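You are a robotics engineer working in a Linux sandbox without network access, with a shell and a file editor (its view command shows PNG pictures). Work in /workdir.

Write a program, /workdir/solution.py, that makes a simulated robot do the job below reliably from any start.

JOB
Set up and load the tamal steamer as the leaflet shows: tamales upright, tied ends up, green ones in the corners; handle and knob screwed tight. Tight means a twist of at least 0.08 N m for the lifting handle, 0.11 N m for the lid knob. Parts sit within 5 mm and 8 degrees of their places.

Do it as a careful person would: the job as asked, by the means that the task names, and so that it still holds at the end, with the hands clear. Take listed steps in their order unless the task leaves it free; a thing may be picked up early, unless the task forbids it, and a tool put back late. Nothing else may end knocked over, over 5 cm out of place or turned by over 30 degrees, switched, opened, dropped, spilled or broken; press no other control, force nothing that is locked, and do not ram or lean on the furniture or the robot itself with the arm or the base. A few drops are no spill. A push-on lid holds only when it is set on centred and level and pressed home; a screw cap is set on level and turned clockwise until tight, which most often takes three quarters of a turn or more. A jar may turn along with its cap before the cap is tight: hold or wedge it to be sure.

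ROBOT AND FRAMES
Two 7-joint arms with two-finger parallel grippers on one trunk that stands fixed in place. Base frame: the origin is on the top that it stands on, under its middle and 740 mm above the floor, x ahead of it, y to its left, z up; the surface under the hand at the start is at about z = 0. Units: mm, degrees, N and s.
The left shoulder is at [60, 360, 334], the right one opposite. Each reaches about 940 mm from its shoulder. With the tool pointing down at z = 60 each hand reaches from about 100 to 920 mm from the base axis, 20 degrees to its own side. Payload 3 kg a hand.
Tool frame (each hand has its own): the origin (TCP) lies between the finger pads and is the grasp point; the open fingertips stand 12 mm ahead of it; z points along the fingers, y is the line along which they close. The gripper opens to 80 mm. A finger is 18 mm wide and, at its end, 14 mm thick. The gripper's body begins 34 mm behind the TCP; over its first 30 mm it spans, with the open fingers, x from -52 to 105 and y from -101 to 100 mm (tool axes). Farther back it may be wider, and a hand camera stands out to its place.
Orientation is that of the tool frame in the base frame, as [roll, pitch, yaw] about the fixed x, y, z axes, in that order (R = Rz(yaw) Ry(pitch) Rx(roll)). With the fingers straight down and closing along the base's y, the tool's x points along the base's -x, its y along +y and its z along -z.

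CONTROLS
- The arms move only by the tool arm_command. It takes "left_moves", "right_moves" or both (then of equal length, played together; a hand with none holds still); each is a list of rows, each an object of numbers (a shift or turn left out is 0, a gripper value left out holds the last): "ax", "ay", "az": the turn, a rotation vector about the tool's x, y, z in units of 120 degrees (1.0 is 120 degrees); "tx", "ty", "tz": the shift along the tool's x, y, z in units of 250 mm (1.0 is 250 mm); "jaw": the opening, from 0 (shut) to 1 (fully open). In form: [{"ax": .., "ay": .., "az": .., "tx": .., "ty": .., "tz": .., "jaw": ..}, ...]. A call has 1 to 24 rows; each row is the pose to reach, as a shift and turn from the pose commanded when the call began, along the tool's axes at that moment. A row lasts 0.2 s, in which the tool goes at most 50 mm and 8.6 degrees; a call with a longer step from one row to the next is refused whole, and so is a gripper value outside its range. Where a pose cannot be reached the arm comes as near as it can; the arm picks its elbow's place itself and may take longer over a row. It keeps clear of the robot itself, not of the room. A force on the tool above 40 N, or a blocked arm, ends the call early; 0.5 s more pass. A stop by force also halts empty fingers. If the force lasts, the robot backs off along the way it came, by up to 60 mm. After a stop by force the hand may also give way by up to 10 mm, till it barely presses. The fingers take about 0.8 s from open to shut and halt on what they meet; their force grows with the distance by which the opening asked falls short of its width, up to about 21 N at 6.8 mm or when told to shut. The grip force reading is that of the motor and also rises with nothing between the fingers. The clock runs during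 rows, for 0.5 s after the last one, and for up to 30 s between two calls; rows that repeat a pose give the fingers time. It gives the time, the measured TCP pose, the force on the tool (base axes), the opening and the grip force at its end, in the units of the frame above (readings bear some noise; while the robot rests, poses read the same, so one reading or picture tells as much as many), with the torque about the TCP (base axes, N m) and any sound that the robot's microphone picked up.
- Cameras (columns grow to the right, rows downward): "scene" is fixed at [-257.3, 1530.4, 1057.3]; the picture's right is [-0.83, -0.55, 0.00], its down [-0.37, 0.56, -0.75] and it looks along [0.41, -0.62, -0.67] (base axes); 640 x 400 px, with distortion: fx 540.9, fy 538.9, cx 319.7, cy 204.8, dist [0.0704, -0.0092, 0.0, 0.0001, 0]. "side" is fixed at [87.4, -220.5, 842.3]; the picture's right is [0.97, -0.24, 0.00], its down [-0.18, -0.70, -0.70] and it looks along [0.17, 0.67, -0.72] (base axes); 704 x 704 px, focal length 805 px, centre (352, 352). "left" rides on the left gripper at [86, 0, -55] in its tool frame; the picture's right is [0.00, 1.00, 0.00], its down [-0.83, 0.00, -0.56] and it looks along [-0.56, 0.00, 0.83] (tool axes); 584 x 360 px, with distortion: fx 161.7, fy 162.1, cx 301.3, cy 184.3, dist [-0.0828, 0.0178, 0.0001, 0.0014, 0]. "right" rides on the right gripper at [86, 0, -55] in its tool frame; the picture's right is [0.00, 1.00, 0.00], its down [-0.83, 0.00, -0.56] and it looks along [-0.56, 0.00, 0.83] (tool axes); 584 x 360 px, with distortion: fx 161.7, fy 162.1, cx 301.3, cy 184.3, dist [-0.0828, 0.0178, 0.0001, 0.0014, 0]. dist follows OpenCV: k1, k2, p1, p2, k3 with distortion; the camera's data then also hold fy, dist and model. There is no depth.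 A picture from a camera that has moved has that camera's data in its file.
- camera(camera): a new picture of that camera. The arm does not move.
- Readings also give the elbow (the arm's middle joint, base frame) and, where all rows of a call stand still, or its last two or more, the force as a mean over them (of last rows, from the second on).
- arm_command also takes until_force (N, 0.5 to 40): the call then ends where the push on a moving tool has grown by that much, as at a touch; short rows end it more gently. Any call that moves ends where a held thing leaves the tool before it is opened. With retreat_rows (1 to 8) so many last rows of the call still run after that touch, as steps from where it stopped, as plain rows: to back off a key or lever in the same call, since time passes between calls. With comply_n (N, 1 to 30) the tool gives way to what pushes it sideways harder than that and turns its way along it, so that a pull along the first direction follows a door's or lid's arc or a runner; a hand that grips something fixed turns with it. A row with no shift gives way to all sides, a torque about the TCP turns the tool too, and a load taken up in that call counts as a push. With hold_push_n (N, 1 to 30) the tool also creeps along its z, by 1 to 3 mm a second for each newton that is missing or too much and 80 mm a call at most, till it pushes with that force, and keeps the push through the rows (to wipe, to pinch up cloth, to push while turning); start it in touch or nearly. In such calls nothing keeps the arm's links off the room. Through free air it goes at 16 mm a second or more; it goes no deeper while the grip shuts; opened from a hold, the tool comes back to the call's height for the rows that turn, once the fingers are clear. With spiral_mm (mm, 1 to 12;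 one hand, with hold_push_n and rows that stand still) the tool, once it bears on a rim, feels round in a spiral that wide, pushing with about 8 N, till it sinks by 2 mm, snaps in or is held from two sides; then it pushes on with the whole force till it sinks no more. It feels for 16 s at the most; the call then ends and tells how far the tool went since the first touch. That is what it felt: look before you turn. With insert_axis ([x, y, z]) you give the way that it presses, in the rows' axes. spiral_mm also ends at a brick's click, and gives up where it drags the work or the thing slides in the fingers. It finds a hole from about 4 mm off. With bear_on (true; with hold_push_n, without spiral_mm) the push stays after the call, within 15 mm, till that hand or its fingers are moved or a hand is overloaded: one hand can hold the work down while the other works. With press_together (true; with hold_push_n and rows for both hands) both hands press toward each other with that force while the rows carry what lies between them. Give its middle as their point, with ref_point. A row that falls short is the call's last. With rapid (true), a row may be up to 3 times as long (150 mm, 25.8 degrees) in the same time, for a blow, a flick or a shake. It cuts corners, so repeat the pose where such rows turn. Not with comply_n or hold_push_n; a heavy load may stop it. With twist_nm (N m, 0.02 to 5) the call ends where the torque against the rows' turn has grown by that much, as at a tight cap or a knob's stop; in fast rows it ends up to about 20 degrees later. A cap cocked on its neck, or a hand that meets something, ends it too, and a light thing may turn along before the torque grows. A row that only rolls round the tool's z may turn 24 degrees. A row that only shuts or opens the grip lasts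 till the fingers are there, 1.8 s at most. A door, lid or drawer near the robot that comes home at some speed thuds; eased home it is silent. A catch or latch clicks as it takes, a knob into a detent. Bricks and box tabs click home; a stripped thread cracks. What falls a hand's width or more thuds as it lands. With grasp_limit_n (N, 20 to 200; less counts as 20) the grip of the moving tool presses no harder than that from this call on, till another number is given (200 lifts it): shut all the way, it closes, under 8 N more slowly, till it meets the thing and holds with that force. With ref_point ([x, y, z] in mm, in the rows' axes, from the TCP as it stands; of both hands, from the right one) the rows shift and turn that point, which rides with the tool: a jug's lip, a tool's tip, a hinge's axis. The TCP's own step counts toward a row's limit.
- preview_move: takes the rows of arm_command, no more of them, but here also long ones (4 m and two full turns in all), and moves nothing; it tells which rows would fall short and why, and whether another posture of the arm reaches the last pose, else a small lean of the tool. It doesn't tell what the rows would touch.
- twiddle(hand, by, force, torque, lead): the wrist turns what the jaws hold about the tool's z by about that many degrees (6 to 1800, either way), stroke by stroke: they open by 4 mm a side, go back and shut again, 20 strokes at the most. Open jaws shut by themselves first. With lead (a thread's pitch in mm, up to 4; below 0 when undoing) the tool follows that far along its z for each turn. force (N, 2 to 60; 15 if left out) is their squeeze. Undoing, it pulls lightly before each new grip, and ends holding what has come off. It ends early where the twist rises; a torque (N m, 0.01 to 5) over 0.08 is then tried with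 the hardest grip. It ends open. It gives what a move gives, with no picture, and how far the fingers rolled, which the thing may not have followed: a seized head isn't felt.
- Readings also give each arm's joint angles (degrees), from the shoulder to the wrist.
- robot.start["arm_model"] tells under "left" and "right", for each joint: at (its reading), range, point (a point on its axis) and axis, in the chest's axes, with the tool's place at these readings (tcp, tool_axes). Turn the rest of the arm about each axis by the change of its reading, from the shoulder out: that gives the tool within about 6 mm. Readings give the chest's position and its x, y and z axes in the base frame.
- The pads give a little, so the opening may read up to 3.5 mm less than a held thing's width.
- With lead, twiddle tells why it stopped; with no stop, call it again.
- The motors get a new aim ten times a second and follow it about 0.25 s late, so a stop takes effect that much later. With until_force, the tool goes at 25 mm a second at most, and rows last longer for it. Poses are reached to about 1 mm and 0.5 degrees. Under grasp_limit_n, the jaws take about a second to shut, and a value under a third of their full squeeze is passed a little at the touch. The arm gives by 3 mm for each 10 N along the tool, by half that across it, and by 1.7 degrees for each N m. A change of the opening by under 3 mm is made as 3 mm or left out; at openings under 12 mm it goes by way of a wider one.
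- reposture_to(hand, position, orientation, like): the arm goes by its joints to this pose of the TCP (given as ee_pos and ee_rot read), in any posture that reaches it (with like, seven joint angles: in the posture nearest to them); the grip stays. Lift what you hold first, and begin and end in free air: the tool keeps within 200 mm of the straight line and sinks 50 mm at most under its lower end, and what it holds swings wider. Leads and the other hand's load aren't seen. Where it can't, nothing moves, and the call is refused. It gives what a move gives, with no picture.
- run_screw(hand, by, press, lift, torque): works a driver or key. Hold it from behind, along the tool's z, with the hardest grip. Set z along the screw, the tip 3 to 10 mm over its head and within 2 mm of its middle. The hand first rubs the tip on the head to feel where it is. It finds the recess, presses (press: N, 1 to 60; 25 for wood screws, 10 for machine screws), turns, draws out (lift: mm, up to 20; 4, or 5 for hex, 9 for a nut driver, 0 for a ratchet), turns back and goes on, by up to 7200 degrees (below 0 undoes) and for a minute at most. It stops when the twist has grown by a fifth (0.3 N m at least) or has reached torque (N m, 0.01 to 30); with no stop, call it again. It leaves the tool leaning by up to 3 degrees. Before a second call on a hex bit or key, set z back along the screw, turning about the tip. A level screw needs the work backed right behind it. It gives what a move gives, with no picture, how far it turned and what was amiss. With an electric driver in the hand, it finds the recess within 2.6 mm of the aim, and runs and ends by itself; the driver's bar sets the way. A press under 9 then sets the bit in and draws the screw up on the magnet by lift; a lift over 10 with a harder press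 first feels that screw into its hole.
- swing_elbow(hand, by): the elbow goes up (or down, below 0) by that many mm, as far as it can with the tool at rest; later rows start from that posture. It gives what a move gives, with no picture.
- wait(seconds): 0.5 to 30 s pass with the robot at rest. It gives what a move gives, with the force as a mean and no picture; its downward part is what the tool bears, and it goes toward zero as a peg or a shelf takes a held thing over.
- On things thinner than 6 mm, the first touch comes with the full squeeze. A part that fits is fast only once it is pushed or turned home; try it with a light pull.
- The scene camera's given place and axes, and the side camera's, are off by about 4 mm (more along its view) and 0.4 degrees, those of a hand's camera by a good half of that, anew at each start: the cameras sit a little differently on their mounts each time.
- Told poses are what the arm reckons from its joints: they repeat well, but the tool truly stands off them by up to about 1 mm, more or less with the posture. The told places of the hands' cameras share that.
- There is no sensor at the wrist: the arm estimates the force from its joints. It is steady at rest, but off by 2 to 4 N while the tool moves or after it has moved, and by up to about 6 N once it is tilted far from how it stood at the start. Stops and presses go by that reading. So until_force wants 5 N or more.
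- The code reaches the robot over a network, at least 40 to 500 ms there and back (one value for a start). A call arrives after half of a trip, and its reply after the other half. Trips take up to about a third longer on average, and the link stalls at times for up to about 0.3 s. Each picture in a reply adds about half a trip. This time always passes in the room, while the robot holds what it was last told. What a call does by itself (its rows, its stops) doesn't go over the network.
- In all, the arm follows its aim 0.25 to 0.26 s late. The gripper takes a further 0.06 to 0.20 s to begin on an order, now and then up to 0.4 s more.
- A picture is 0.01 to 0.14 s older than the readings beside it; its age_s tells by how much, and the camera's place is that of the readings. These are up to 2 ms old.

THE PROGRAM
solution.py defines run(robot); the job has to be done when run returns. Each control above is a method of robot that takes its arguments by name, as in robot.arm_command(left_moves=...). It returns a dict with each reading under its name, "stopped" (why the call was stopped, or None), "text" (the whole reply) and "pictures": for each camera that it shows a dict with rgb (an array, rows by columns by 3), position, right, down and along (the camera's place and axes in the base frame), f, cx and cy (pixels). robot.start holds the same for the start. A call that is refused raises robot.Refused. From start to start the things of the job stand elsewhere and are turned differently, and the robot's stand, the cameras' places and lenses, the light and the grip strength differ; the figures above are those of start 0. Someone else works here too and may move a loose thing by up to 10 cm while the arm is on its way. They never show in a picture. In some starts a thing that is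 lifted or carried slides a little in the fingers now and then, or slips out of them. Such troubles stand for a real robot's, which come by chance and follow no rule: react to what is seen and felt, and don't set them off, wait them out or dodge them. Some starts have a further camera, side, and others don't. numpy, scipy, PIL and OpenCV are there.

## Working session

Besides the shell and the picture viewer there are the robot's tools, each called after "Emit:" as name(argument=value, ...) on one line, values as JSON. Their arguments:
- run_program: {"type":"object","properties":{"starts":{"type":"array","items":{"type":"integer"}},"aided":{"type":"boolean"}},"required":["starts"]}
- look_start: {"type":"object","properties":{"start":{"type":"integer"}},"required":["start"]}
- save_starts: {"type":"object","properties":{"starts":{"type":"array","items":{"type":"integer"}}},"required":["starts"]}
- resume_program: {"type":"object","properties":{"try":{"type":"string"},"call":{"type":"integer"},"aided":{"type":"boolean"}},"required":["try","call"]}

Start 0 reads:
clock: 0.0
left_ee_pos: [399.0, 414.9, 374.9]
left_ee_rot: [180.0, 0.0, 180.0]
left_force: [0.0, 0.0, 0.0]
left_torque: [0.0, 0.0, 0.0]
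left_gripper_width: 79.9
left_grip_force: 0.0
left_joint angles: [-7.7, -39.0, -1.3, 148.3, -0.9, 70.6, -8.4]
left_elbow: [-73.0, 344.2, 632.0]
right_ee_pos: [604.2, 85.8, 290.7]
right_ee_rot: [180.0, 0.0, -180.0]
right_force: [0.0, 0.0, 0.0]
right_torque: [0.0, 0.0, 0.0]
right_gripper_width: 79.9
right_grip_force: 0.1
right_joint angles: [36.9, 29.9, 3.1, 82.4, -1.6, 67.8, 40.3]
right_elbow: [240.1, -219.1, 567.0]
chest position: [0.0, -0.1, 334.0]
chest axes: [[1.0, -0.0004, 0.0], [0.0004, 1.0, 0.0], [0.0, 0.0, 1.0]]
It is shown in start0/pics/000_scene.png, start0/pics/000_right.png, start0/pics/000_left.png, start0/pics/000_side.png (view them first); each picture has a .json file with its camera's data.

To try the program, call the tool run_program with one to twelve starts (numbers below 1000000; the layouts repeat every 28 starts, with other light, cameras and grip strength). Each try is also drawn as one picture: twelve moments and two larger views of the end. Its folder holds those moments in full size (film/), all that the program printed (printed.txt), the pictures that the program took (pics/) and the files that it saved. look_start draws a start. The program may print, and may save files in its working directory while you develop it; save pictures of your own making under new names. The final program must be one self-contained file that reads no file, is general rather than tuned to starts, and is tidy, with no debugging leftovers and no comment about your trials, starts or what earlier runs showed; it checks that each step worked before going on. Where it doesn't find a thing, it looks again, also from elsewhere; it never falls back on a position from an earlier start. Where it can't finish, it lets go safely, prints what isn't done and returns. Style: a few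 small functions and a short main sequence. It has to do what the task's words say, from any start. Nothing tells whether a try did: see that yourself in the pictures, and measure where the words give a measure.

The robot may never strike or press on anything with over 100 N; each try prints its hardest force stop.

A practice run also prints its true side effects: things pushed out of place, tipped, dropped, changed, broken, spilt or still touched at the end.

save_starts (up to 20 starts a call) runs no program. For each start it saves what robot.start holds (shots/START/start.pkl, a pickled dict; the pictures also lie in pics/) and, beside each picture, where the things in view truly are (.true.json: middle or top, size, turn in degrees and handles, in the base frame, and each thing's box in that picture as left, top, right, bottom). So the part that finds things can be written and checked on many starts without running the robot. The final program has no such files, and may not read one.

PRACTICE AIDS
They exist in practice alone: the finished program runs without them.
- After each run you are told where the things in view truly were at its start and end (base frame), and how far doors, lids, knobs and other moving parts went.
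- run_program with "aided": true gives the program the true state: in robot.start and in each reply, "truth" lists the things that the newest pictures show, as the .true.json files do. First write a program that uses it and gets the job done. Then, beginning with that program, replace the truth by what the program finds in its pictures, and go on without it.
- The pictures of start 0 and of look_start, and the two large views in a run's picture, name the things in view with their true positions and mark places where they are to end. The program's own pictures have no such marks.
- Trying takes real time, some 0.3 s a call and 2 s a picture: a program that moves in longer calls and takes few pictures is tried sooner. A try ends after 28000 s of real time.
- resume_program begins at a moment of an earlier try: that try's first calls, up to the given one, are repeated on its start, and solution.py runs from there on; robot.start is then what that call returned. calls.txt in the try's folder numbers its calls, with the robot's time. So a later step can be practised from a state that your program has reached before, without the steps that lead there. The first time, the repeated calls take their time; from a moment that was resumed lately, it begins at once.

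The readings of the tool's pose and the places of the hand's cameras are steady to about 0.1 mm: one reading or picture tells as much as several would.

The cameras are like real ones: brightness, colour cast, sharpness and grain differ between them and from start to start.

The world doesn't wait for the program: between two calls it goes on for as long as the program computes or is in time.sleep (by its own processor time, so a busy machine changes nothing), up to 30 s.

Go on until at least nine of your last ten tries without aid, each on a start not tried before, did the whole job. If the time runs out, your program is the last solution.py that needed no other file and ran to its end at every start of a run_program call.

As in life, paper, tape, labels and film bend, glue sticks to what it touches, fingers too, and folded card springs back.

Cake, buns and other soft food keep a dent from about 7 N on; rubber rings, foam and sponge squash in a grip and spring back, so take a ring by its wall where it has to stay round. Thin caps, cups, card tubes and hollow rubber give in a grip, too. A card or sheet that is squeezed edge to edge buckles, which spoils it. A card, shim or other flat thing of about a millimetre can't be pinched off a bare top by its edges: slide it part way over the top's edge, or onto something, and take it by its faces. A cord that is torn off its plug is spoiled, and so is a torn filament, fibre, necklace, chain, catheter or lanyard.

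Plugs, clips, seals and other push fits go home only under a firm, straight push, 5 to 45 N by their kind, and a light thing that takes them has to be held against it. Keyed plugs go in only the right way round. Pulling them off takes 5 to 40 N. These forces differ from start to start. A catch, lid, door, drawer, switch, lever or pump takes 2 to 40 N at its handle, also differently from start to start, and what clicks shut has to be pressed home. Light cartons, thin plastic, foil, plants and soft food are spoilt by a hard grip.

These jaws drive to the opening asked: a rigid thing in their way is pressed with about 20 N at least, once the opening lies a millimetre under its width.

```bash
cd /workdir; ls -laR . | head -50; for f in start0/pics/*.json; do echo $f; cat $f; echo; done
```

```text
.:
total 16
drwxr-xr-x  4 agent agent 4096 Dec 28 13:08 .
drwxr-xr-x 22 root  root  4096 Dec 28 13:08 ..
drwxr-xr-x  2 agent agent 4096 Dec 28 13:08 pics
drwxr-xr-x  3 agent agent 4096 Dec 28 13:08 start0

./pics:
total 8
drwxr-xr-x 2 agent agent 4096 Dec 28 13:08 .
drwxr-xr-x 4 agent agent 4096 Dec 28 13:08 ..

./start0:
total 12
drwxr-xr-x 3 agent agent 4096 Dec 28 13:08 .
drwxr-xr-x 4 agent agent 4096 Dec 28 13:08 ..
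drwxr-xr-x 2 agent agent 4096 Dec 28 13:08 pics

./start0/pics:
total 1712
drwxr-xr-x 2 agent agent   4096 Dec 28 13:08 .
drwxr-xr-x 3 agent agent   4096 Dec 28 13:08 ..
-rw-r--r-- 1 agent agent    272 Jan  1  1970 000_left.json
-rw-r--r-- 1 agent agent 332629 Jan  1  1970 000_left.png
-rw-r--r-- 1 agent agent    265 Jan  1  1970 000_right.json
-rw-r--r-- 1 agent agent 289397 Jan  1  1970 000_right.png
-rw-r--r-- 1 agent agent    273 Jan  1  1970 000_scene.json
-rw-r--r-- 1 agent agent 426089 Jan  1  1970 000_scene.png
-rw-r--r-- 1 agent agent    193 Jan  1  1970 000_side.json
-rw-r--r-- 1 agent agent 671016 Jan  1  1970 000_side.png
start0/pics/000_left.json
{"position": [313.8, 415.6, 429.5], "right": [0.0007, 1.0, -0.0003], "down": [0.8266, -0.0005, 0.5627], "along": [0.5627, -0.0006, -0.8266], "f": 161.7, "cx": 301.3, "cy": 184.3, "fy": 162.1, "dist": [-0.0828, 0.0178, 0.0001, 0.0014, 0], "model": "radial", "age_s": 0.122}
start0/pics/000_right.json
{"position": [519.9, 86.8, 345.4], "right": [0.0011, 1.0, 0.0008], "down": [0.827, -0.0015, 0.5621], "along": [0.5621, -0.0, -0.827], "f": 161.7, "cx": 301.3, "cy": 184.3, "fy": 162.1, "dist": [-0.0828, 0.0178, 0.0001, 0.0014, 0], "model": "radial", "age_s": 0.119}
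start0/pics/000_scene.json
{"position": [-257.3, 1530.4, 1057.3], "right": [-0.8336, -0.5524, 0.0], "down": [-0.3679, 0.5552, -0.7459], "along": [0.4121, -0.6218, -0.666], "f": 540.9, "cx": 319.7, "cy": 204.8, "fy": 538.9, "dist": [0.0704, -0.0092, 0.0, 0.0001, 0], "model": "radial", "age_s": 0.105}
start0/pics/000_side.json
{"position": [87.4, -220.5, 842.3], "right": [0.9697, -0.2441, 0.0], "down": [-0.1755, -0.6972, -0.6951], "along": [0.1697, 0.674, -0.7189], "f": 804.9, "cx": 352.0, "cy": 352.0, "age_s": 0.12}
```

View /workdir/start0/pics/000_scene.png

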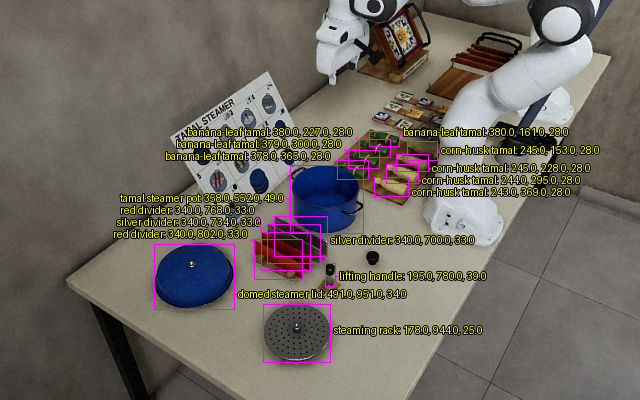

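View /workdir/start0/pics/000_side.png

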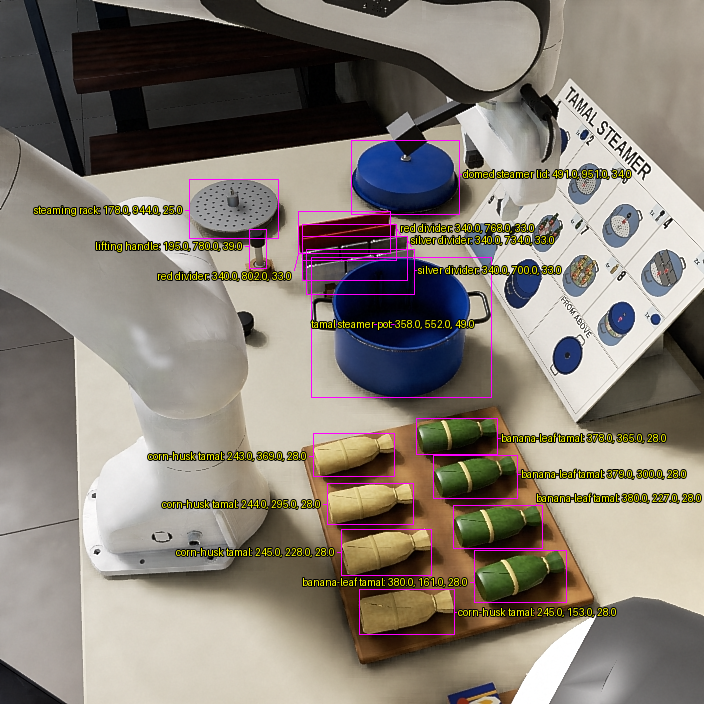

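View /workdir/start0/pics/000_left.png

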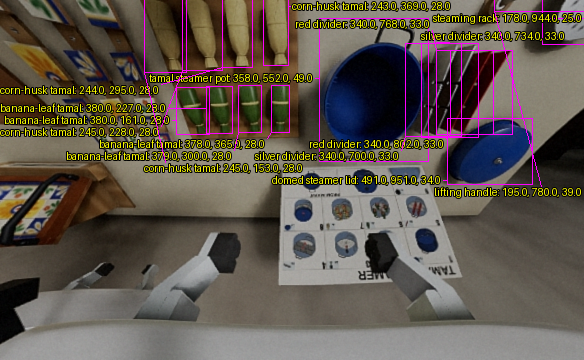

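View /workdir/start0/pics/000_right.png

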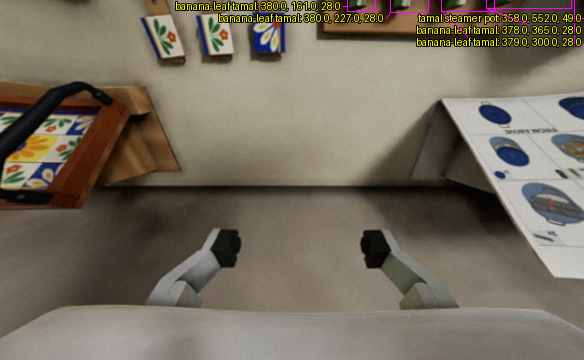

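Emit:
save_starts(starts=[0,1,2,3,4,5,6,7,8,9,10,11,12,13])

```text
shots/0: start.pkl, pics/000_scene.true.json, pics/000_right.true.json, pics/000_left.true.json, pics/000_side.true.json
shots/1: start.pkl, pics/000_scene.true.json, pics/000_right.true.json, pics/000_left.true.json, pics/000_side.true.json
shots/2: start.pkl, pics/000_scene.true.json, pics/000_right.true.json, pics/000_left.true.json, pics/000_side.true.json
shots/3: start.pkl, pics/000_scene.true.json, pics/000_right.true.json, pics/000_left.true.json, pics/000_side.true.json
shots/4: start.pkl, pics/000_scene.true.json, pics/000_right.true.json, pics/000_left.true.json, pics/000_side.true.json
shots/5: start.pkl, pics/000_scene.true.json, pics/000_right.true.json, pics/000_left.true.json, pics/000_side.true.json
shots/6: start.pkl, pics/000_scene.true.json, pics/000_right.true.json, pics/000_left.true.json, pics/000_side.true.json
shots/7: start.pkl, pics/000_scene.true.json, pics/000_right.true.json, pics/000_left.true.json, pics/000_side.true.json
shots/8: start.pkl, pics/000_scene.true.json, pics/000_right.true.json, pics/000_left.true.json, pics/000_side.true.json
shots/9: start.pkl, pics/000_scene.true.json, pics/000_right.true.json, pics/000_left.true.json, pics/000_side.true.json
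shots/10: start.pkl, pics/000_scene.true.json, pics/000_right.true.json, pics/000_left.true.json, pics/000_side.true.json
shots/11: start.pkl, pics/000_scene.true.json, pics/000_right.true.json, pics/000_left.true.json, pics/000_side.true.json
shots/12: start.pkl, pics/000_scene.true.json, pics/000_right.true.json, pics/000_left.true.json, pics/000_side.true.json
shots/13: start.pkl, pics/000_scene.true.json, pics/000_right.true.json, pics/000_left.true.json, pics/000_side.true.json
```

```bash
cd /workdir; nproc; free -g; python3 -c "import numpy, scipy, cv2, PIL; print(numpy.__version__, scipy.__version__, cv2.__version__, PIL.__version__)"; python3 --version; pip list 2>/dev/null | head -50
```

```text
2
               total        used        free      shared  buff/cache   available
Mem:               3           0           3           0           0           3
Swap:              0           0           0
2.3.5 1.16.1 4.12.0 12.3.0
Python 3.13.15
```

Emit:
save_starts(starts=[14,15,16,17,18,19,20,21,22,23,24,25,26,27])

```text
shots/14: start.pkl, pics/000_scene.true.json, pics/000_right.true.json, pics/000_left.true.json, pics/000_side.true.json
shots/15: start.pkl, pics/000_scene.true.json, pics/000_right.true.json, pics/000_left.true.json, pics/000_side.true.json
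shots/16: start.pkl, pics/000_scene.true.json, pics/000_right.true.json, pics/000_left.true.json, pics/000_side.true.json
shots/17: start.pkl, pics/000_scene.true.json, pics/000_right.true.json, pics/000_left.true.json, pics/000_side.true.json
shots/18: start.pkl, pics/000_scene.true.json, pics/000_right.true.json, pics/000_left.true.json, pics/000_side.true.json
shots/19: start.pkl, pics/000_scene.true.json, pics/000_right.true.json, pics/000_left.true.json, pics/000_side.true.json
shots/20: start.pkl, pics/000_scene.true.json, pics/000_right.true.json, pics/000_left.true.json, pics/000_side.true.json
shots/21: start.pkl, pics/000_scene.true.json, pics/000_right.true.json, pics/000_left.true.json, pics/000_side.true.json
shots/22: start.pkl, pics/000_scene.true.json, pics/000_right.true.json, pics/000_left.true.json, pics/000_side.true.json
shots/23: start.pkl, pics/000_scene.true.json, pics/000_right.true.json, pics/000_left.true.json, pics/000_side.true.json
shots/24: start.pkl, pics/000_scene.true.json, pics/000_right.true.json, pics/000_left.true.json, pics/000_side.true.json
shots/25: start.pkl, pics/000_scene.true.json, pics/000_right.true.json, pics/000_left.true.json, pics/000_side.true.json
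shots/26: start.pkl, pics/000_scene.true.json, pics/000_right.true.json, pics/000_left.true.json, pics/000_side.true.json
shots/27: start.pkl, pics/000_scene.true.json, pics/000_right.true.json, pics/000_left.true.json, pics/000_side.true.json
```

```bash
cd /workdir; ls shots/0 shots/0/pics; cat shots/0/pics/000_scene.true.json | python3 -c "
import json,sys
d=json.load(sys.stdin)
print(type(d))
for t in (d if isinstance(d,list) else d.items()): print(t)"; python3 -c "
import pickle
s=pickle.load(open('shots/0/start.pkl','rb'))
for k,v in s.items():
    if k=='pictures':
        for c,p in v.items(): print(c,{a:(b.shape if hasattr(b,'shape') and a=='rgb' else b) for a,b in p.items()})
    else: print(k,':',v)
"
```

```text
shots/0:
pics
start.pkl

shots/0/pics:
000_left.json
000_left.png
000_left.true.json
000_right.json
000_right.png
000_right.true.json
000_scene.json
000_scene.png
000_scene.true.json
000_side.json
000_side.png
000_side.true.json
<class 'dict'>
('time_s', 0.0)
('things', [{'name': 'tamal steamer pot', 'centre': [358.0, 552.0, 49.0], 'size': [189.0, 247.0, 98.0], 'yaw': -101.0, 'tilt': 0, 'foot_top_z': [0.0, 98.0], 'box': [290, 165, 363, 233]}, {'name': 'steaming rack', 'centre': [178.0, 944.0, 25.0], 'size': [153.0, 149.0, 50.0], 'yaw': -111.0, 'tilt': 0, 'foot_top_z': [0.0, 50.0], 'box': [263, 304, 330, 362]}, {'name': 'silver divider', 'centre': [340.0, 734.0, 33.0], 'size': [169.0, 3.0, 54.0], 'yaw': 0.0, 'tilt': 0, 'foot_top_z': [6.0, 60.0], 'box': [267, 224, 320, 263]}, {'name': 'red divider', 'centre': [340.0, 802.0, 33.0], 'size': [152.0, 3.0, 54.0], 'yaw': 0.0, 'tilt': 0, 'foot_top_z': [6.0, 60.0], 'box': [254, 239, 302, 279]}, {'name': 'silver divider', 'centre': [340.0, 700.0, 33.0], 'size': [169.0, 3.0, 54.0], 'yaw': 0.0, 'tilt': 0, 'foot_top_z':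 [6.0, 60.0], 'box': [274, 216, 327, 256]}, {'name': 'red divider', 'centre': [340.0, 768.0, 33.0], 'size': [152.0, 3.0, 54.0], 'yaw': 0.0, 'tilt': 0, 'foot_top_z': [6.0, 60.0], 'box': [261, 232, 310, 270]}, {'name': 'banana-leaf tamal', 'centre': [378.0, 365.0, 28.0], 'size': [36.0, 29.0, 98.0], 'yaw': -93.0, 'tilt': 90, 'foot_top_z': [14.0, 43.0], 'box': [337, 160, 368, 179]}, {'name': 'banana-leaf tamal', 'centre': [379.0, 300.0, 28.0], 'size': [36.0, 29.0, 98.0], 'yaw': -88.0, 'tilt': 90, 'foot_top_z': [14.0, 43.0], 'box': [348, 150, 379, 168]}, {'name': 'banana-leaf tamal', 'centre': [380.0, 227.0, 28.0], 'size': [36.0, 29.0, 98.0], 'yaw': -91.0, 'tilt': 90, 'foot_top_z': [14.0, 43.0], 'box': [359, 139, 390, 157]}, {'name': 'banana-leaf tamal', 'centre': [380.0, 161.0, 28.0], 'size': [36.0, 29.0, 98.0], 'yaw': -86.0, 'tilt': 90, 'foot_top_z': [14.0, 43.0], 'box': [369, 131, 399, 146]}, {'name': 'corn-husk tamal', 'centre': [243.0, 369.0, 28.0], 'size': [36.0, 29.0, 98.0], 'yaw': -87.0, 'tilt': 90, 'foot_top_z': [14.0, 43.0], 'box': [374, 177, 408, 196]}, {'name': 'corn-husk tamal', 'centre': [244.0, 295.0, 28.0], 'size': [36.0, 29.0, 98.0], 'yaw': -92.0, 'tilt': 90, 'foot_top_z': [14.0, 43.0], 'box': [386, 164, 418, 183]}, {'name': 'corn-husk tamal', 'centre': [245.0, 228.0, 28.0], 'size': [36.0, 29.0, 98.0], 'yaw': -89.0, 'tilt': 90, 'foot_top_z': [14.0, 43.0], 'box': [396, 154, 428, 171]}, {'name': 'corn-husk tamal', 'centre': [245.0, 153.0, 28.0], 'size': [36.0, 29.0, 98.0], 'yaw': -94.0, 'tilt': 90, 'foot_top_z': [14.0, 43.0], 'box': [407, 141, 437, 160]}, {'name': 'domed steamer lid', 'centre': [491.0, 951.0, 34.0], 'size': [192.0, 192.0, 68.0], 'yaw': -107.0, 'tilt': 0, 'foot_top_z': [0.0, 68.0], 'box': [154, 244, 234, 309]}, {'name': 'lifting handle', 'centre':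 [195.0, 780.0, 39.0], 'size': [24.0, 23.0, 74.0], 'yaw': -90.0, 'tilt': 0, 'foot_top_z': [2.0, 76.0], 'box': [325, 263, 335, 286]}])
stopped : None
text : clock: 0.0
left_ee_pos: [399.0, 414.9, 374.9]
left_ee_rot: [180.0, 0.0, 180.0]
left_force: [0.0, 0.0, 0.0]
left_torque: [0.0, 0.0, 0.0]
left_gripper_width: 79.9
left_grip_force: 0.0
left_joint angles: [-7.7, -39.0, -1.3, 148.3, -0.9, 70.6, -8.4]
left_elbow: [-73.0, 344.2, 632.0]
right_ee_pos: [604.2, 85.8, 290.7]
right_ee_rot: [180.0, 0.0, -180.0]
right_force: [0.0, 0.0, 0.0]
right_torque: [0.0, 0.0, 0.0]
right_gripper_width: 79.9
right_grip_force: 0.1
right_joint angles: [36.9, 29.9, 3.1, 82.4, -1.6, 67.8, 40.3]
right_elbow: [240.1, -219.1, 567.0]
chest position: [0.0, -0.1, 334.0]
chest axes: [[1.0, -0.0004, 0.0], [0.0004, 1.0, 0.0], [0.0, 0.0, 1.0]]
clock : 0.0
left_ee_pos : [399.0, 414.9, 374.9]
left_ee_rot : [180.0, 0.0, 180.0]
left_force : [0.0, 0.0, 0.0]
left_torque : [0.0, 0.0, 0.0]
left_gripper_width : 79.9
left_grip_force : 0.0
left_joint angles : [-7.7, -39.0, -1.3, 148.3, -0.9, 70.6, -8.4]
left_elbow : [-73.0, 344.2, 632.0]
right_ee_pos : [604.2, 85.8, 290.7]
right_ee_rot : [180.0, 0.0, -180.0]
right_force : [0.0, 0.0, 0.0]
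right_torque : [0.0, 0.0, 0.0]
right_gripper_width : 79.9
right_grip_force : 0.1
right_joint angles : [36.9, 29.9, 3.1, 82.4, -1.6, 67.8, 40.3]
right_elbow : [240.1, -219.1, 567.0]
chest position : [0.0, -0.1, 334.0]
chest axes : [[1.0, -0.0004, 0.0], [0.0004, 1.0, 0.0], [0.0, 0.0, 1.0]]
scene {'position': array([-257.3, 1530.4, 1057.3]), 'right': array([-0.8336, -0.5524,  0.    ]), 'down': array([-0.3679,  0.5552, -0.7459]), 'along': array([ 0.4121, -0.6218, -0.666 ]), 'f': 540.9, 'cx': 319.7, 'cy': 204.8, 'fy': 538.9, 'dist': array([ 0.0704, -0.0092,  0.    ,  0.0001,  0.    ]), 'model': 'radial', 'age_s': 0.105, 'rgb': (400, 640, 3)}
right {'position': array([519.9,  86.8, 345.4]), 'right': array([1.1e-03, 1.0e+00, 8.0e-04]), 'down': array([ 0.827 , -0.0015,  0.5621]), 'along': array([ 0.5621, -0.    , -0.827 ]), 'f': 161.7, 'cx': 301.3, 'cy': 184.3, 'fy': 162.1, 'dist': array([-0.0828,  0.0178,  0.0001,  0.0014,  0.    ]), 'model': 'radial', 'age_s': 0.119, 'rgb': (360, 584, 3)}
left {'position': array([313.8, 415.6, 429.5]), 'right': array([ 7.e-04,  1.e+00, -3.e-04]), 'down': array([ 8.266e-01, -5.000e-04,  5.627e-01]), 'along': array([ 5.627e-01, -6.000e-04, -8.266e-01]), 'f': 161.7, 'cx': 301.3, 'cy': 184.3, 'fy': 162.1, 'dist': array([-0.0828,  0.0178,  0.0001,  0.0014,  0.    ]), 'model': 'radial', 'age_s': 0.122, 'rgb': (360, 584, 3)}
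side {'position': array([  87.4, -220.5,  842.3]), 'right': array([ 0.9697, -0.2441,  0.    ]), 'down': array([-0.1755, -0.6972, -0.6951]), 'along': array([ 0.1697,  0.674 , -0.7189]), 'f': 804.9, 'cx': 352.0, 'cy': 352.0, 'age_s': 0.12, 'rgb': (704, 704, 3)}
arm_model : {'left': {'at': [-7.69, -38.96, -1.3, 148.34, -0.85, 70.64, -8.41], 'range': [[-164.0, 164.0], [-99.0, 99.0], [-164.0, 164.0], [6.0, 174.0], [-164.0, 164.0], [-33.0, 179.0], [-209.0, 119.0]], 'point': [[60.0, 360.0, 0.0], [60.0, 360.0, 0.0], [-136.9, 333.4, 245.8], [-73.6, 343.8, 297.6], [311.6, 402.1, 248.0], [311.6, 402.1, 248.0], [398.6, 414.9, 141.0]], 'axis': [[0.0, 0.0, -1.0], [-0.1338, 0.991, 0.0], [0.6231, 0.0841, -0.7776], [-0.1513, 0.9884, -0.0143], [-0.9332, -0.138, 0.3318], [-0.1464, 0.9892, -0.0002], [0.0004, 0.0003, 1.0]], 'slides': [False, False, False, False, False, False, False], 'tcp': [398.6, 414.9, 41.0], 'tool_axes': [[-1.0, -0.0002, 0.0004], [-0.0002, 1.0, -0.0003], [-0.0004, -0.0003, -1.0]]}, 'right': {'at': [36.88, 29.93, 3.14, 82.37, -1.65, 67.75, 40.25], 'range': [[-164.0, 164.0], [-99.0, 99.0], [-164.0, 164.0], [6.0, 174.0], [-164.0, 164.0], [-33.0, 179.0], [-209.0, 119.0]], 'point': [[60.0, -360.0, 0.0], [60.0, -360.0, 0.0], [186.1, -265.4, 273.9], [240.5, -218.9, 232.8], [537.2, 29.0, 163.6], [537.2, 29.0, 163.6], [604.3, 85.9, 56.6]], 'axis': [[0.0, 0.0, 1.0], [-0.6002, 0.7999, 0.0], [0.3992, 0.2995, 0.8666], [-0.6372, 0.7702, 0.0273], [0.7064, 0.5979, -0.3788], [-0.6458, 0.7635, 0.0007], [-0.0006, 0.0005, -1.0]], 'slides': [False, False, False, False, False, False, False], 'tcp': [604.3, 85.9, -43.4], 'tool_axes': [[-1.0, 0.0004, 0.0006], [0.0004, 1.0, 0.0005], [-0.0006, 0.0005, -1.0]]}}
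```

```bash
cd /workdir; cat > mont.py <<'EOF'
import sys, cv2, numpy as np
def mont(files, out, cols, scale=1.0):
    ims=[]
    for f in files:
        im=cv2.imread(f) if isinstance(f,str) else f
        if scale!=1: im=cv2.resize(im,None,fx=scale,fy=scale,interpolation=cv2.INTER_AREA if scale<1 else cv2.INTER_CUBIC)
        ims.append(im)
    h=max(i.shape[0] for i in ims); w=max(i.shape[1] for i in ims)
    rows=(len(ims)+cols-1)//cols
    M=np.zeros((rows*h,cols*w,3),np.uint8)
    for k,i in enumerate(ims):
        M[(k//cols)*h:(k//cols)*h+i.shape[0],(k%cols)*w:(k%cols)*w+i.shape[1]]=i
    cv2.imwrite(out,M)
if __name__=='__main__':
    mont(sys.argv[4:],sys.argv[1],int(sys.argv[2]),float(sys.argv[3]))
EOF
mkdir -p v; python3 mont.py v/a.png 3 1 shots/{0,1,2,3,4,5,6,7,8}/pics/000_scene.png
python3 - <<'EOF'
import pickle,json,glob
for i in range(28):
    s=pickle.load(open(f'shots/{i}/start.pkl','rb'))
    th={}
    for f in glob.glob(f'shots/{i}/pics/*.true.json'):
        for t in json.load(open(f))['things']:
            th[(t['name'],tuple(t['centre']))]=t
    print(i,list(s['pictures']),s['left_ee_pos'],s['right_ee_pos'],s['chest position'],s['pictures']['scene']['position'])
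    o=[]
    for k,t in th.items():
        if 'tamal' in t['name'] and 'pot' not in t['name']: continue
        o.append(f"{t['name'].split()[-1]}{'R' if 'red' in t['name'] else ''}:{int(t['centre'][0])},{int(t['centre'][1])},{int(t['centre'][2])}/{int(t['yaw'])}")
    print('   ',' '.join(o))
EOF
```

```text
0 ['scene', 'right', 'left', 'side'] [399.0, 414.9, 374.9] [604.2, 85.8, 290.7] [0.0, -0.1, 334.0] [-257.3 1530.4 1057.3]
    pot:358,552,49/-101 rack:178,944,25/-111 divider:340,734,33/0 dividerR:340,802,33/0 divider:340,700,33/0 dividerR:340,768,33/0 lid:491,951,34/-107 handle:195,780,39/-90
1 ['scene', 'right', 'left', 'side'] [69.2, 779.8, 333.2] [558.9, 79.9, 369.1] [0.2, 0.1, 334.0] [ 183.9 1323.9  902.8]
    pot:337,556,49/-89 rack:153,919,25/-79 divider:340,734,33/0 dividerR:340,802,33/0 divider:340,700,33/0 dividerR:340,768,33/0 lid:515,949,34/-86 handle:195,780,39/-90
2 ['scene', 'right', 'left', 'side'] [69.3, 779.4, 365.0] [553.6, 85.3, 307.2] [-0.2, 0.0, 334.1] [  17.8 1322.9  880.7]
    pot:303,570,49/-94 rack:141,923,25/-125 divider:340,734,33/0 dividerR:340,802,33/0 divider:340,700,33/0 dividerR:340,768,33/0 lid:530,940,34/-71 handle:195,780,39/-90
3 ['scene', 'right', 'left', 'side'] [69.1, 779.7, 299.7] [562.9, 24.0, 344.8] [-0.1, -0.1, 334.1] [ -23.9 1311.9  817.7]
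    pot:356,555,49/-88 rack:220,939,25/-105 divider:340,734,33/0 dividerR:340,802,33/0 divider:340,700,33/0 dividerR:340,768,33/0 lid:449,933,34/-95 handle:195,780,39/-90
4 ['scene', 'right', 'left', 'side'] [69.2, 779.7, 352.6] [484.7, 23.3, 284.3] [-0.1, 0.0, 334.1] [ 259.1 1181.  1036.9]
    pot:298,534,49/-88 rack:258,926,25/-94 divider:340,734,33/0 dividerR:340,802,33/0 divider:340,700,33/0 dividerR:340,768,33/0 lid:490,932,34/-100 handle:195,780,39/-90
5 ['scene', 'right', 'left', 'side'] [68.7, 780.1, 331.5] [520.2, 8.3, 325.1] [-0.2, 0.0, 334.2] [ 291.3 1698.1 1064. ]
    pot:340,562,49/-87 rack:239,919,25/-101 divider:340,734,33/0 dividerR:340,802,33/0 divider:340,700,33/0 dividerR:340,768,33/0 lid:466,969,34/-110 handle:195,780,39/-90
6 ['scene', 'right', 'left', 'side'] [69.1, 779.7, 370.9] [536.6, 69.4, 352.3] [0.0, 0.0, 334.0] [ 525.2 1736.7  921. ]
    pot:354,587,49/-90 rack:268,967,25/-70 divider:340,734,33/0 dividerR:340,802,33/0 divider:340,700,33/0 dividerR:340,768,33/0 lid:490,952,34/-97 handle:195,780,39/-90
7 ['scene', 'right', 'left', 'side'] [68.2, 779.8, 302.5] [558.3, 41.8, 369.0] [-0.1, -0.1, 334.0] [ 365.9  -91.1 1060.3]
    pot:299,551,49/-89 rack:199,957,25/-116 divider:340,734,33/0 dividerR:340,802,33/0 divider:340,700,33/0 dividerR:340,768,33/0 lid:523,943,34/-71 handle:195,780,39/-90
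8 ['scene', 'right', 'left', 'side'] [68.7, 780.0, 334.0] [553.7, 82.3, 344.6] [-0.1, 0.1, 333.9] [  31.3 1371.   803.5]
    pot:369,535,49/-85 rack:259,922,25/-102 divider:340,734,33/0 dividerR:340,802,33/0 divider:340,700,33/0 dividerR:340,768,33/0 lid:519,949,34/-102 handle:195,780,39/-90
9 ['scene', 'right', 'left', 'side'] [69.6, 779.7, 334.9] [622.4, 0.0, 338.1] [0.1, 0.1, 334.0] [ 505.7 1296.9  963.6]
    pot:369,575,49/-92 rack:238,915,25/-103 divider:340,734,33/0 dividerR:340,802,33/0 divider:340,700,33/0 dividerR:340,768,33/0 lid:473,976,34/-92 handle:195,780,39/-90
10 ['scene', 'right', 'left', 'side'] [442.4, 461.1, 334.8] [693.7, -360.6, 240.5] [-0.0, -0.1, 334.0] [ -95.7 1007.7 1158.6]
    pot:310,559,49/-92 rack:218,961,25/-59 divider:340,734,33/0 dividerR:340,802,33/0 divider:340,700,33/0 dividerR:340,768,33/0 lid:553,850,34/-99 handle:195,780,39/-90
11 ['scene', 'right', 'left', 'side'] [68.2, 779.5, 348.9] [551.1, 97.1, 319.9] [0.1, 0.0, 334.1] [ 599.3 1110.9  968.7]
    pot:351,567,49/-87 rack:228,933,25/-109 divider:340,734,33/0 dividerR:340,802,33/0 divider:340,700,33/0 dividerR:340,768,33/0 lid:572,861,34/-91 handle:195,780,39/-90
12 ['scene', 'right', 'left', 'side'] [68.7, 779.6, 307.1] [520.8, 13.5, 364.6] [0.1, -0.1, 334.0] [ 220.5 1379.9  848.6]
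    pot:363,572,49/-90 rack:182,941,25/-95 divider:340,734,33/0 dividerR:340,802,33/0 divider:340,700,33/0 dividerR:340,768,33/0 lid:578,900,34/-120 handle:195,780,39/-90
13 ['scene', 'right', 'left', 'side'] [69.9, 779.6, 374.0] [596.7, 40.3, 273.1] [0.0, 0.0, 333.9] [ 212.9 1368.3  913.8]
    pot:299,569,49/-91 rack:129,919,25/-81 divider:340,734,33/0 dividerR:340,802,33/0 divider:340,700,33/0 dividerR:340,768,33/0 lid:561,933,34/-64 handle:195,780,39/-90
14 ['scene', 'right', 'left', 'side'] [401.6, 474.8, 374.8] [560.1, 29.3, 332.6] [-0.1, 0.1, 334.0] [ -71.2 1117.9  986.2]
    pot:307,540,49/-89 rack:187,937,25/-74 divider:340,734,33/0 dividerR:340,802,33/0 divider:340,700,33/0 dividerR:340,768,33/0 lid:476,940,34/-92 handle:195,780,39/-90
15 ['scene', 'right', 'left', 'side'] [69.1, 779.9, 371.3] [650.9, 0.8, 336.0] [0.0, 0.1, 334.1] [ 546.1 1672.4 1054.2]
    pot:352,545,49/-96 rack:122,912,25/-63 divider:340,734,33/0 dividerR:340,802,33/0 divider:340,700,33/0 dividerR:340,768,33/0 lid:454,950,34/-83 handle:195,780,39/-90
16 ['scene', 'right', 'left', 'side'] [68.9, 779.6, 309.0] [605.6, 112.0, 268.6] [0.1, 0.1, 334.1] [ -35.3 1363.1  809. ]
    pot:341,548,49/-85 rack:209,956,25/-89 divider:340,734,33/0 dividerR:340,802,33/0 divider:340,700,33/0 dividerR:340,768,33/0 lid:494,956,34/-108 handle:195,780,39/-90
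17 ['scene', 'right', 'left', 'side'] [398.2, 491.5, 375.3] [521.0, 5.5, 351.2] [0.2, -0.0, 334.0] [-213.7 1055.6  978.9]
    pot:338,531,49/-94 rack:228,933,25/-108 divider:340,734,33/0 dividerR:340,802,33/0 divider:340,700,33/0 dividerR:340,768,33/0 lid:473,950,34/-80 handle:195,780,39/-90
18 ['scene', 'right', 'left', 'side'] [69.0, 779.6, 366.6] [644.8, 59.6, 269.2] [0.0, 0.1, 334.1] [ 424.5 1452.6 1255.5]
    pot:306,556,49/-82 rack:208,915,25/-101 divider:340,734,33/0 dividerR:340,802,33/0 divider:340,700,33/0 dividerR:340,768,33/0 lid:472,936,34/-94 handle:195,780,39/-90
19 ['scene', 'right', 'left', 'side'] [417.5, 460.1, 278.0] [485.3, 2.7, 342.5] [0.1, 0.1, 334.0] [-107.  1344.1 1344. ]
    pot:298,583,49/-85 rack:265,979,25/-94 divider:340,784,33/0 dividerR:340,852,33/0 divider:340,750,33/0 dividerR:340,818,33/0 lid:478,1006,34/-101 handle:195,830,39/-90
20 ['scene', 'right', 'left', 'side'] [69.1, 779.6, 311.3] [555.1, 74.4, 347.1] [0.0, 0.2, 334.0] [ 481.9 1208.   979.4]
    pot:306,554,49/-80 rack:302,961,25/-126 divider:340,734,33/0 dividerR:340,802,33/0 divider:340,700,33/0 dividerR:340,768,33/0 lid:529,851,34/-90 handle:195,780,39/-90
21 ['scene', 'right', 'left', 'side'] [69.0, 779.6, 273.2] [588.9, 27.3, 285.6] [-0.0, 0.0, 333.9] [  11.  1392.8  688.1]
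    pot:291,535,49/-89 rack:331,966,25/-100 divider:340,734,33/0 dividerR:340,802,33/0 divider:340,700,33/0 dividerR:340,768,33/0 lid:535,902,34/-88 handle:195,780,39/-90
22 ['scene', 'right', 'left', 'side'] [394.2, 456.3, 374.8] [522.7, 32.8, 365.3] [0.0, 0.1, 334.0] [  22.  1421.9  744.3]
    pot:286,547,49/-91 rack:195,912,25/-90 divider:340,734,33/0 dividerR:340,802,33/0 divider:340,700,33/0 dividerR:340,768,33/0 lid:453,963,34/-84 handle:195,780,39/-90
23 ['scene', 'right', 'left', 'side'] [409.9, 489.9, 374.6] [549.8, 105.0, 316.2] [-0.1, 0.2, 334.0] [  18.  1249.1  923.4]
    pot:311,566,49/-92 rack:264,927,25/-93 divider:340,734,33/0 dividerR:340,802,33/0 divider:340,700,33/0 dividerR:340,768,33/0 lid:489,939,34/-79 handle:195,780,39/-90
24 ['scene', 'right', 'left', 'side'] [68.6, 780.0, 266.5] [561.6, 70.9, 291.9] [0.0, -0.1, 333.8] [ 428.9 1170.  1007.2]
    pot:318,560,49/-93 rack:273,947,25/-83 divider:340,734,33/0 dividerR:340,802,33/0 divider:340,700,33/0 dividerR:340,768,33/0 lid:483,932,34/-90 handle:195,780,39/-90
25 ['scene', 'right', 'left', 'side'] [69.2, 779.6, 375.0] [532.2, 14.4, 275.1] [0.2, 0.1, 334.0] [-246.4 1320.4  751.5]
    pot:299,566,49/-94 rack:246,970,25/-81 divider:340,734,33/0 dividerR:340,802,33/0 divider:340,700,33/0 dividerR:340,768,33/0 lid:513,956,34/-76 handle:195,780,39/-90
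26 ['scene', 'right', 'left', 'side'] [69.1, 779.9, 305.6] [600.0, 108.2, 279.8] [-0.0, 0.2, 333.9] [ 215.9 1374.4  833.1]
    pot:304,563,49/-95 rack:240,952,25/-77 divider:340,734,33/0 dividerR:340,802,33/0 divider:340,700,33/0 dividerR:340,768,33/0 lid:476,952,34/-84 handle:195,780,39/-90
27 ['scene', 'right', 'left', 'side'] [410.8, 462.1, 359.3] [550.7, 99.9, 352.6] [-0.0, -0.0, 333.9] [-202.1 1424.6 1151.1]
    pot:335,550,49/-91 rack:281,959,25/-113 divider:340,734,33/0 dividerR:340,802,33/0 divider:340,700,33/0 dividerR:340,768,33/0 lid:534,882,34/-89 handle:195,780,39/-90
```

View /workdir/v/a.png

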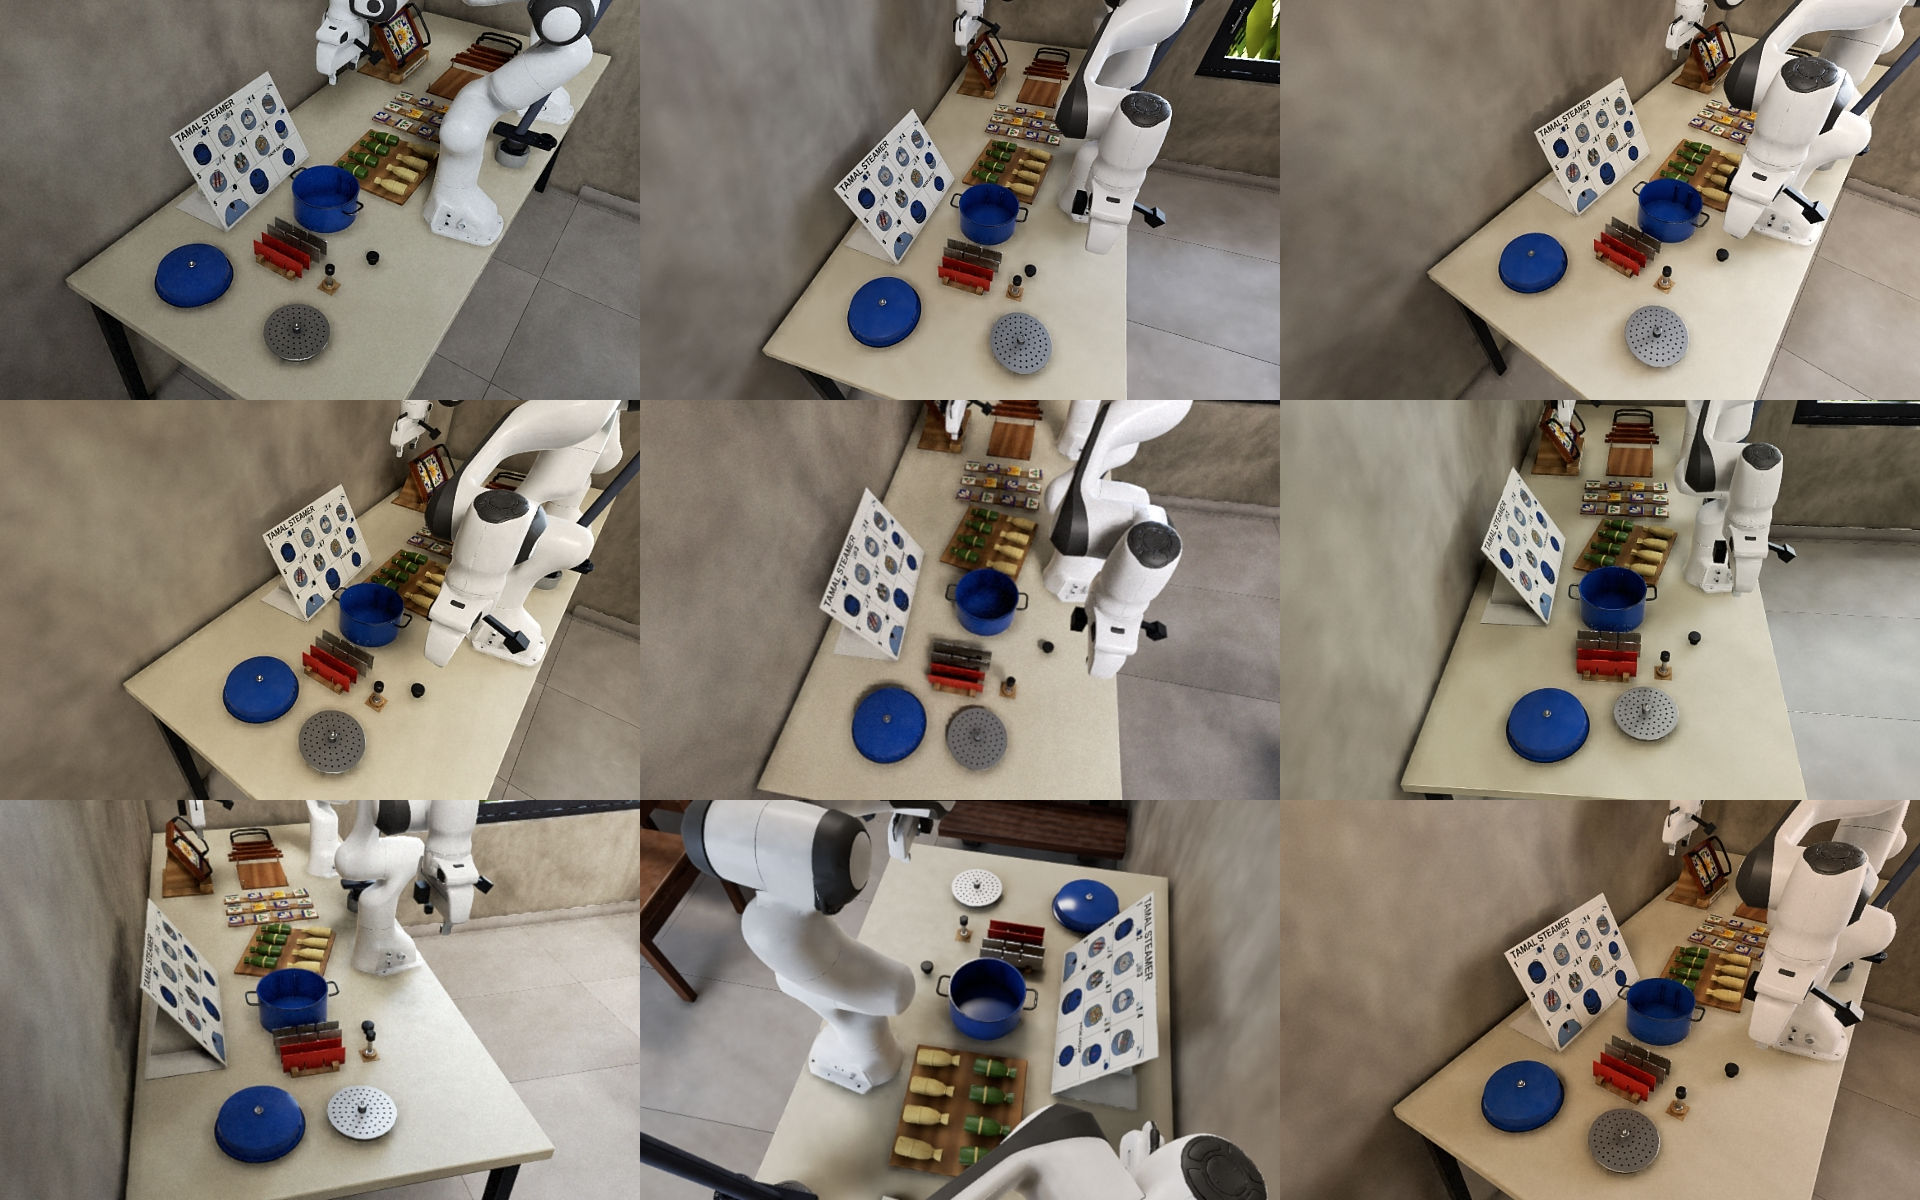

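```bash
cd /workdir; python3 mont.py v/a.png 5 0.55 shots/{1,2,3,4,5,6,7,8,9,10,11,12,13,19,20}/pics/000_side.png
python3 - <<'EOF'
import pickle,json,glob
for i in range(28):
    s=pickle.load(open(f'shots/{i}/start.pkl','rb'))
    th={}
    for f in glob.glob(f'shots/{i}/pics/*.true.json'):
        for t in json.load(open(f))['things']:
            th[(t['name'],tuple(t['centre']))]=t
    o=[]
    for k,t in th.items():
        if 'tamal' in t['name'] and 'pot' not in t['name']: 
            o.append(f"{t['name'][0]}:{int(t['centre'][0])},{int(t['centre'][1])}/{int(t['yaw'])}")
    print(i,' '.join(o), s['left_ee_rot'], set(t['name'] for t in th.values())-{'tamal steamer pot','steaming rack','silver divider','red divider','banana-leaf tamal','corn-husk tamal','domed steamer lid','lifting handle'})
EOF
```

```text
0 b:378,365/-93 b:379,300/-88 b:380,227/-91 b:380,161/-86 c:243,369/-87 c:244,295/-92 c:245,228/-89 c:245,153/-94 [180.0, 0.0, 180.0] set()
1 b:402,359/-100 b:394,294/-95 b:385,222/-98 b:377,157/-93 c:268,381/-94 c:259,307/-99 c:251,240/-96 c:242,166/-101 [-180.0, 0.0, -180.0] set()
2 b:368,403/-90 b:372,337/-85 b:375,265/-88 b:378,199/-83 c:233,401/-84 c:237,327/-89 c:240,260/-86 c:244,185/-91 [-180.0, 0.0, 179.9] set()
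3 b:409,369/-95 b:407,304/-90 b:405,231/-93 b:403,165/-88 c:274,378/-89 c:272,304/-94 c:270,237/-91 c:268,163/-96 [-180.0, 0.0, 180.0] set()
4 b:401,339/-104 b:389,274/-99 b:375,203/-102 b:362,139/-97 c:270,370/-98 c:255,297/-103 c:243,230/-100 c:228,158/-105 [-179.9, 0.0, -180.0] set()
5 b:393,348/-108 b:377,284/-103 b:358,214/-106 b:341,150/-101 c:264,387/-102 c:245,315/-107 c:228,250/-104 c:209,178/-109 [179.9, 0.0, -180.0] set()
6 b:411,335/-115 b:386,274/-110 b:359,207/-113 b:334,146/-108 c:288,391/-109 c:260,322/-114 c:234,259/-111 c:206,191/-116 [180.0, 0.0, 180.0] set()
7 b:353,377/-91 b:356,312/-86 b:358,239/-89 b:361,174/-84 c:218,377/-85 c:221,303/-90 c:223,236/-87 c:226,162/-92 [180.0, 0.0, -179.8] set()
8 b:384,357/-83 b:395,292/-78 b:408,220/-81 b:419,156/-76 c:250,338/-77 c:263,265/-82 c:275,199/-79 c:287,126/-84 [179.9, 0.0, 180.0] set()
9 b:361,372/-103 b:350,307/-98 b:338,236/-101 b:327,171/-96 c:229,400/-97 c:216,326/-102 c:205,260/-99 c:193,187/-104 [-180.0, 0.0, -180.0] set()
10 b:347,375/-76 b:366,312/-71 b:387,243/-74 b:405,180/-69 c:216,341/-70 c:237,270/-75 c:257,206/-72 c:278,134/-77 [-180.0, 0.0, -179.9] set()
11 b:404,348/-90 b:408,282/-85 b:412,209/-88 b:416,144/-83 c:269,345/-84 c:273,271/-89 c:277,204/-86 c:281,129/-91 [179.9, 0.0, -179.8] set()
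12 b:422,348/-109 b:404,284/-104 b:384,215/-107 b:365,152/-102 c:293,390/-103 c:273,319/-108 c:254,254/-105 c:234,182/-110 [-179.8, 0.0, 180.0] set()
13 b:367,365/-102 b:357,300/-97 b:346,228/-100 b:336,163/-95 c:235,391/-96 c:223,317/-101 c:213,251/-98 c:201,177/-103 [-179.9, 0.0, 179.9] set()
14 b:394,359/-93 b:395,293/-88 b:395,221/-91 b:396,155/-86 c:259,363/-87 c:260,289/-92 c:260,221/-89 c:261,147/-94 [-180.0, 0.0, 179.9] set()
15 b:354,353/-101 b:345,288/-96 b:335,216/-99 b:326,151/-94 c:221,376/-95 c:211,303/-100 c:201,236/-97 c:191,162/-102 [179.9, 0.0, 179.9] set()
16 b:355,368/-81 b:368,304/-76 b:384,233/-79 b:397,169/-74 c:222,345/-75 c:237,272/-80 c:251,206/-77 c:267,133/-82 [-179.9, 0.0, -180.0] set()
17 b:406,342/-98 b:400,277/-93 b:394,205/-96 b:389,139/-91 c:272,359/-92 c:266,285/-97 c:260,218/-94 c:254,144/-99 [180.0, 0.1, -179.9] set()
18 b:385,368/-97 b:380,302/-92 b:375,230/-95 b:371,164/-90 c:251,382/-91 c:246,308/-96 c:241,241/-93 c:235,167/-98 [179.9, 0.0, 180.0] set()
19 b:400,381/-97 b:396,315/-92 b:391,243/-95 b:387,177/-90 c:265,395/-91 c:261,320/-96 c:257,253/-93 c:252,179/-98 [-180.0, 0.0, -180.0] set()
20 b:376,353/-90 b:379,287/-85 b:383,215/-88 b:387,149/-83 c:241,351/-84 c:245,277/-89 c:249,209/-86 c:253,135/-91 [-179.9, 0.0, -180.0] set()
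21 b:402,365/-88 b:407,300/-83 b:414,227/-86 b:419,162/-81 c:267,359/-82 c:273,285/-87 c:279,218/-84 c:285,144/-89 [-180.0, 0.0, -180.0] set()
22 b:370,386/-92 b:371,320/-87 b:372,248/-90 b:373,182/-85 c:235,389/-86 c:236,315/-91 c:237,248/-88 c:238,173/-93 [-179.9, 0.0, -180.0] set()
23 b:421,357/-108 b:403,293/-103 b:384,223/-106 b:367,160/-101 c:292,397/-102 c:272,325/-107 c:255,260/-104 c:235,189/-109 [180.0, 0.0, -180.0] set()
24 b:398,341/-105 b:384,277/-100 b:369,206/-103 b:355,142/-98 c:268,375/-99 c:252,303/-104 c:237,237/-101 c:221,164/-106 [-180.0, 0.0, -180.0] set()
25 b:360,344/-103 b:350,280/-98 b:337,208/-101 b:326,143/-96 c:228,372/-97 c:216,299/-102 c:205,232/-99 c:192,159/-104 [180.0, 0.0, 180.0] set()
26 b:381,369/-89 b:386,303/-84 b:391,231/-87 b:395,165/-82 c:246,364/-83 c:251,290/-88 c:256,223/-85 c:261,149/-90 [180.0, 0.0, -180.0] set()
27 b:353,377/-97 b:348,312/-92 b:343,239/-95 b:338,174/-90 c:219,392/-91 c:213,318/-96 c:208,251/-93 c:202,177/-98 [180.0, 0.0, -180.0] set()
```

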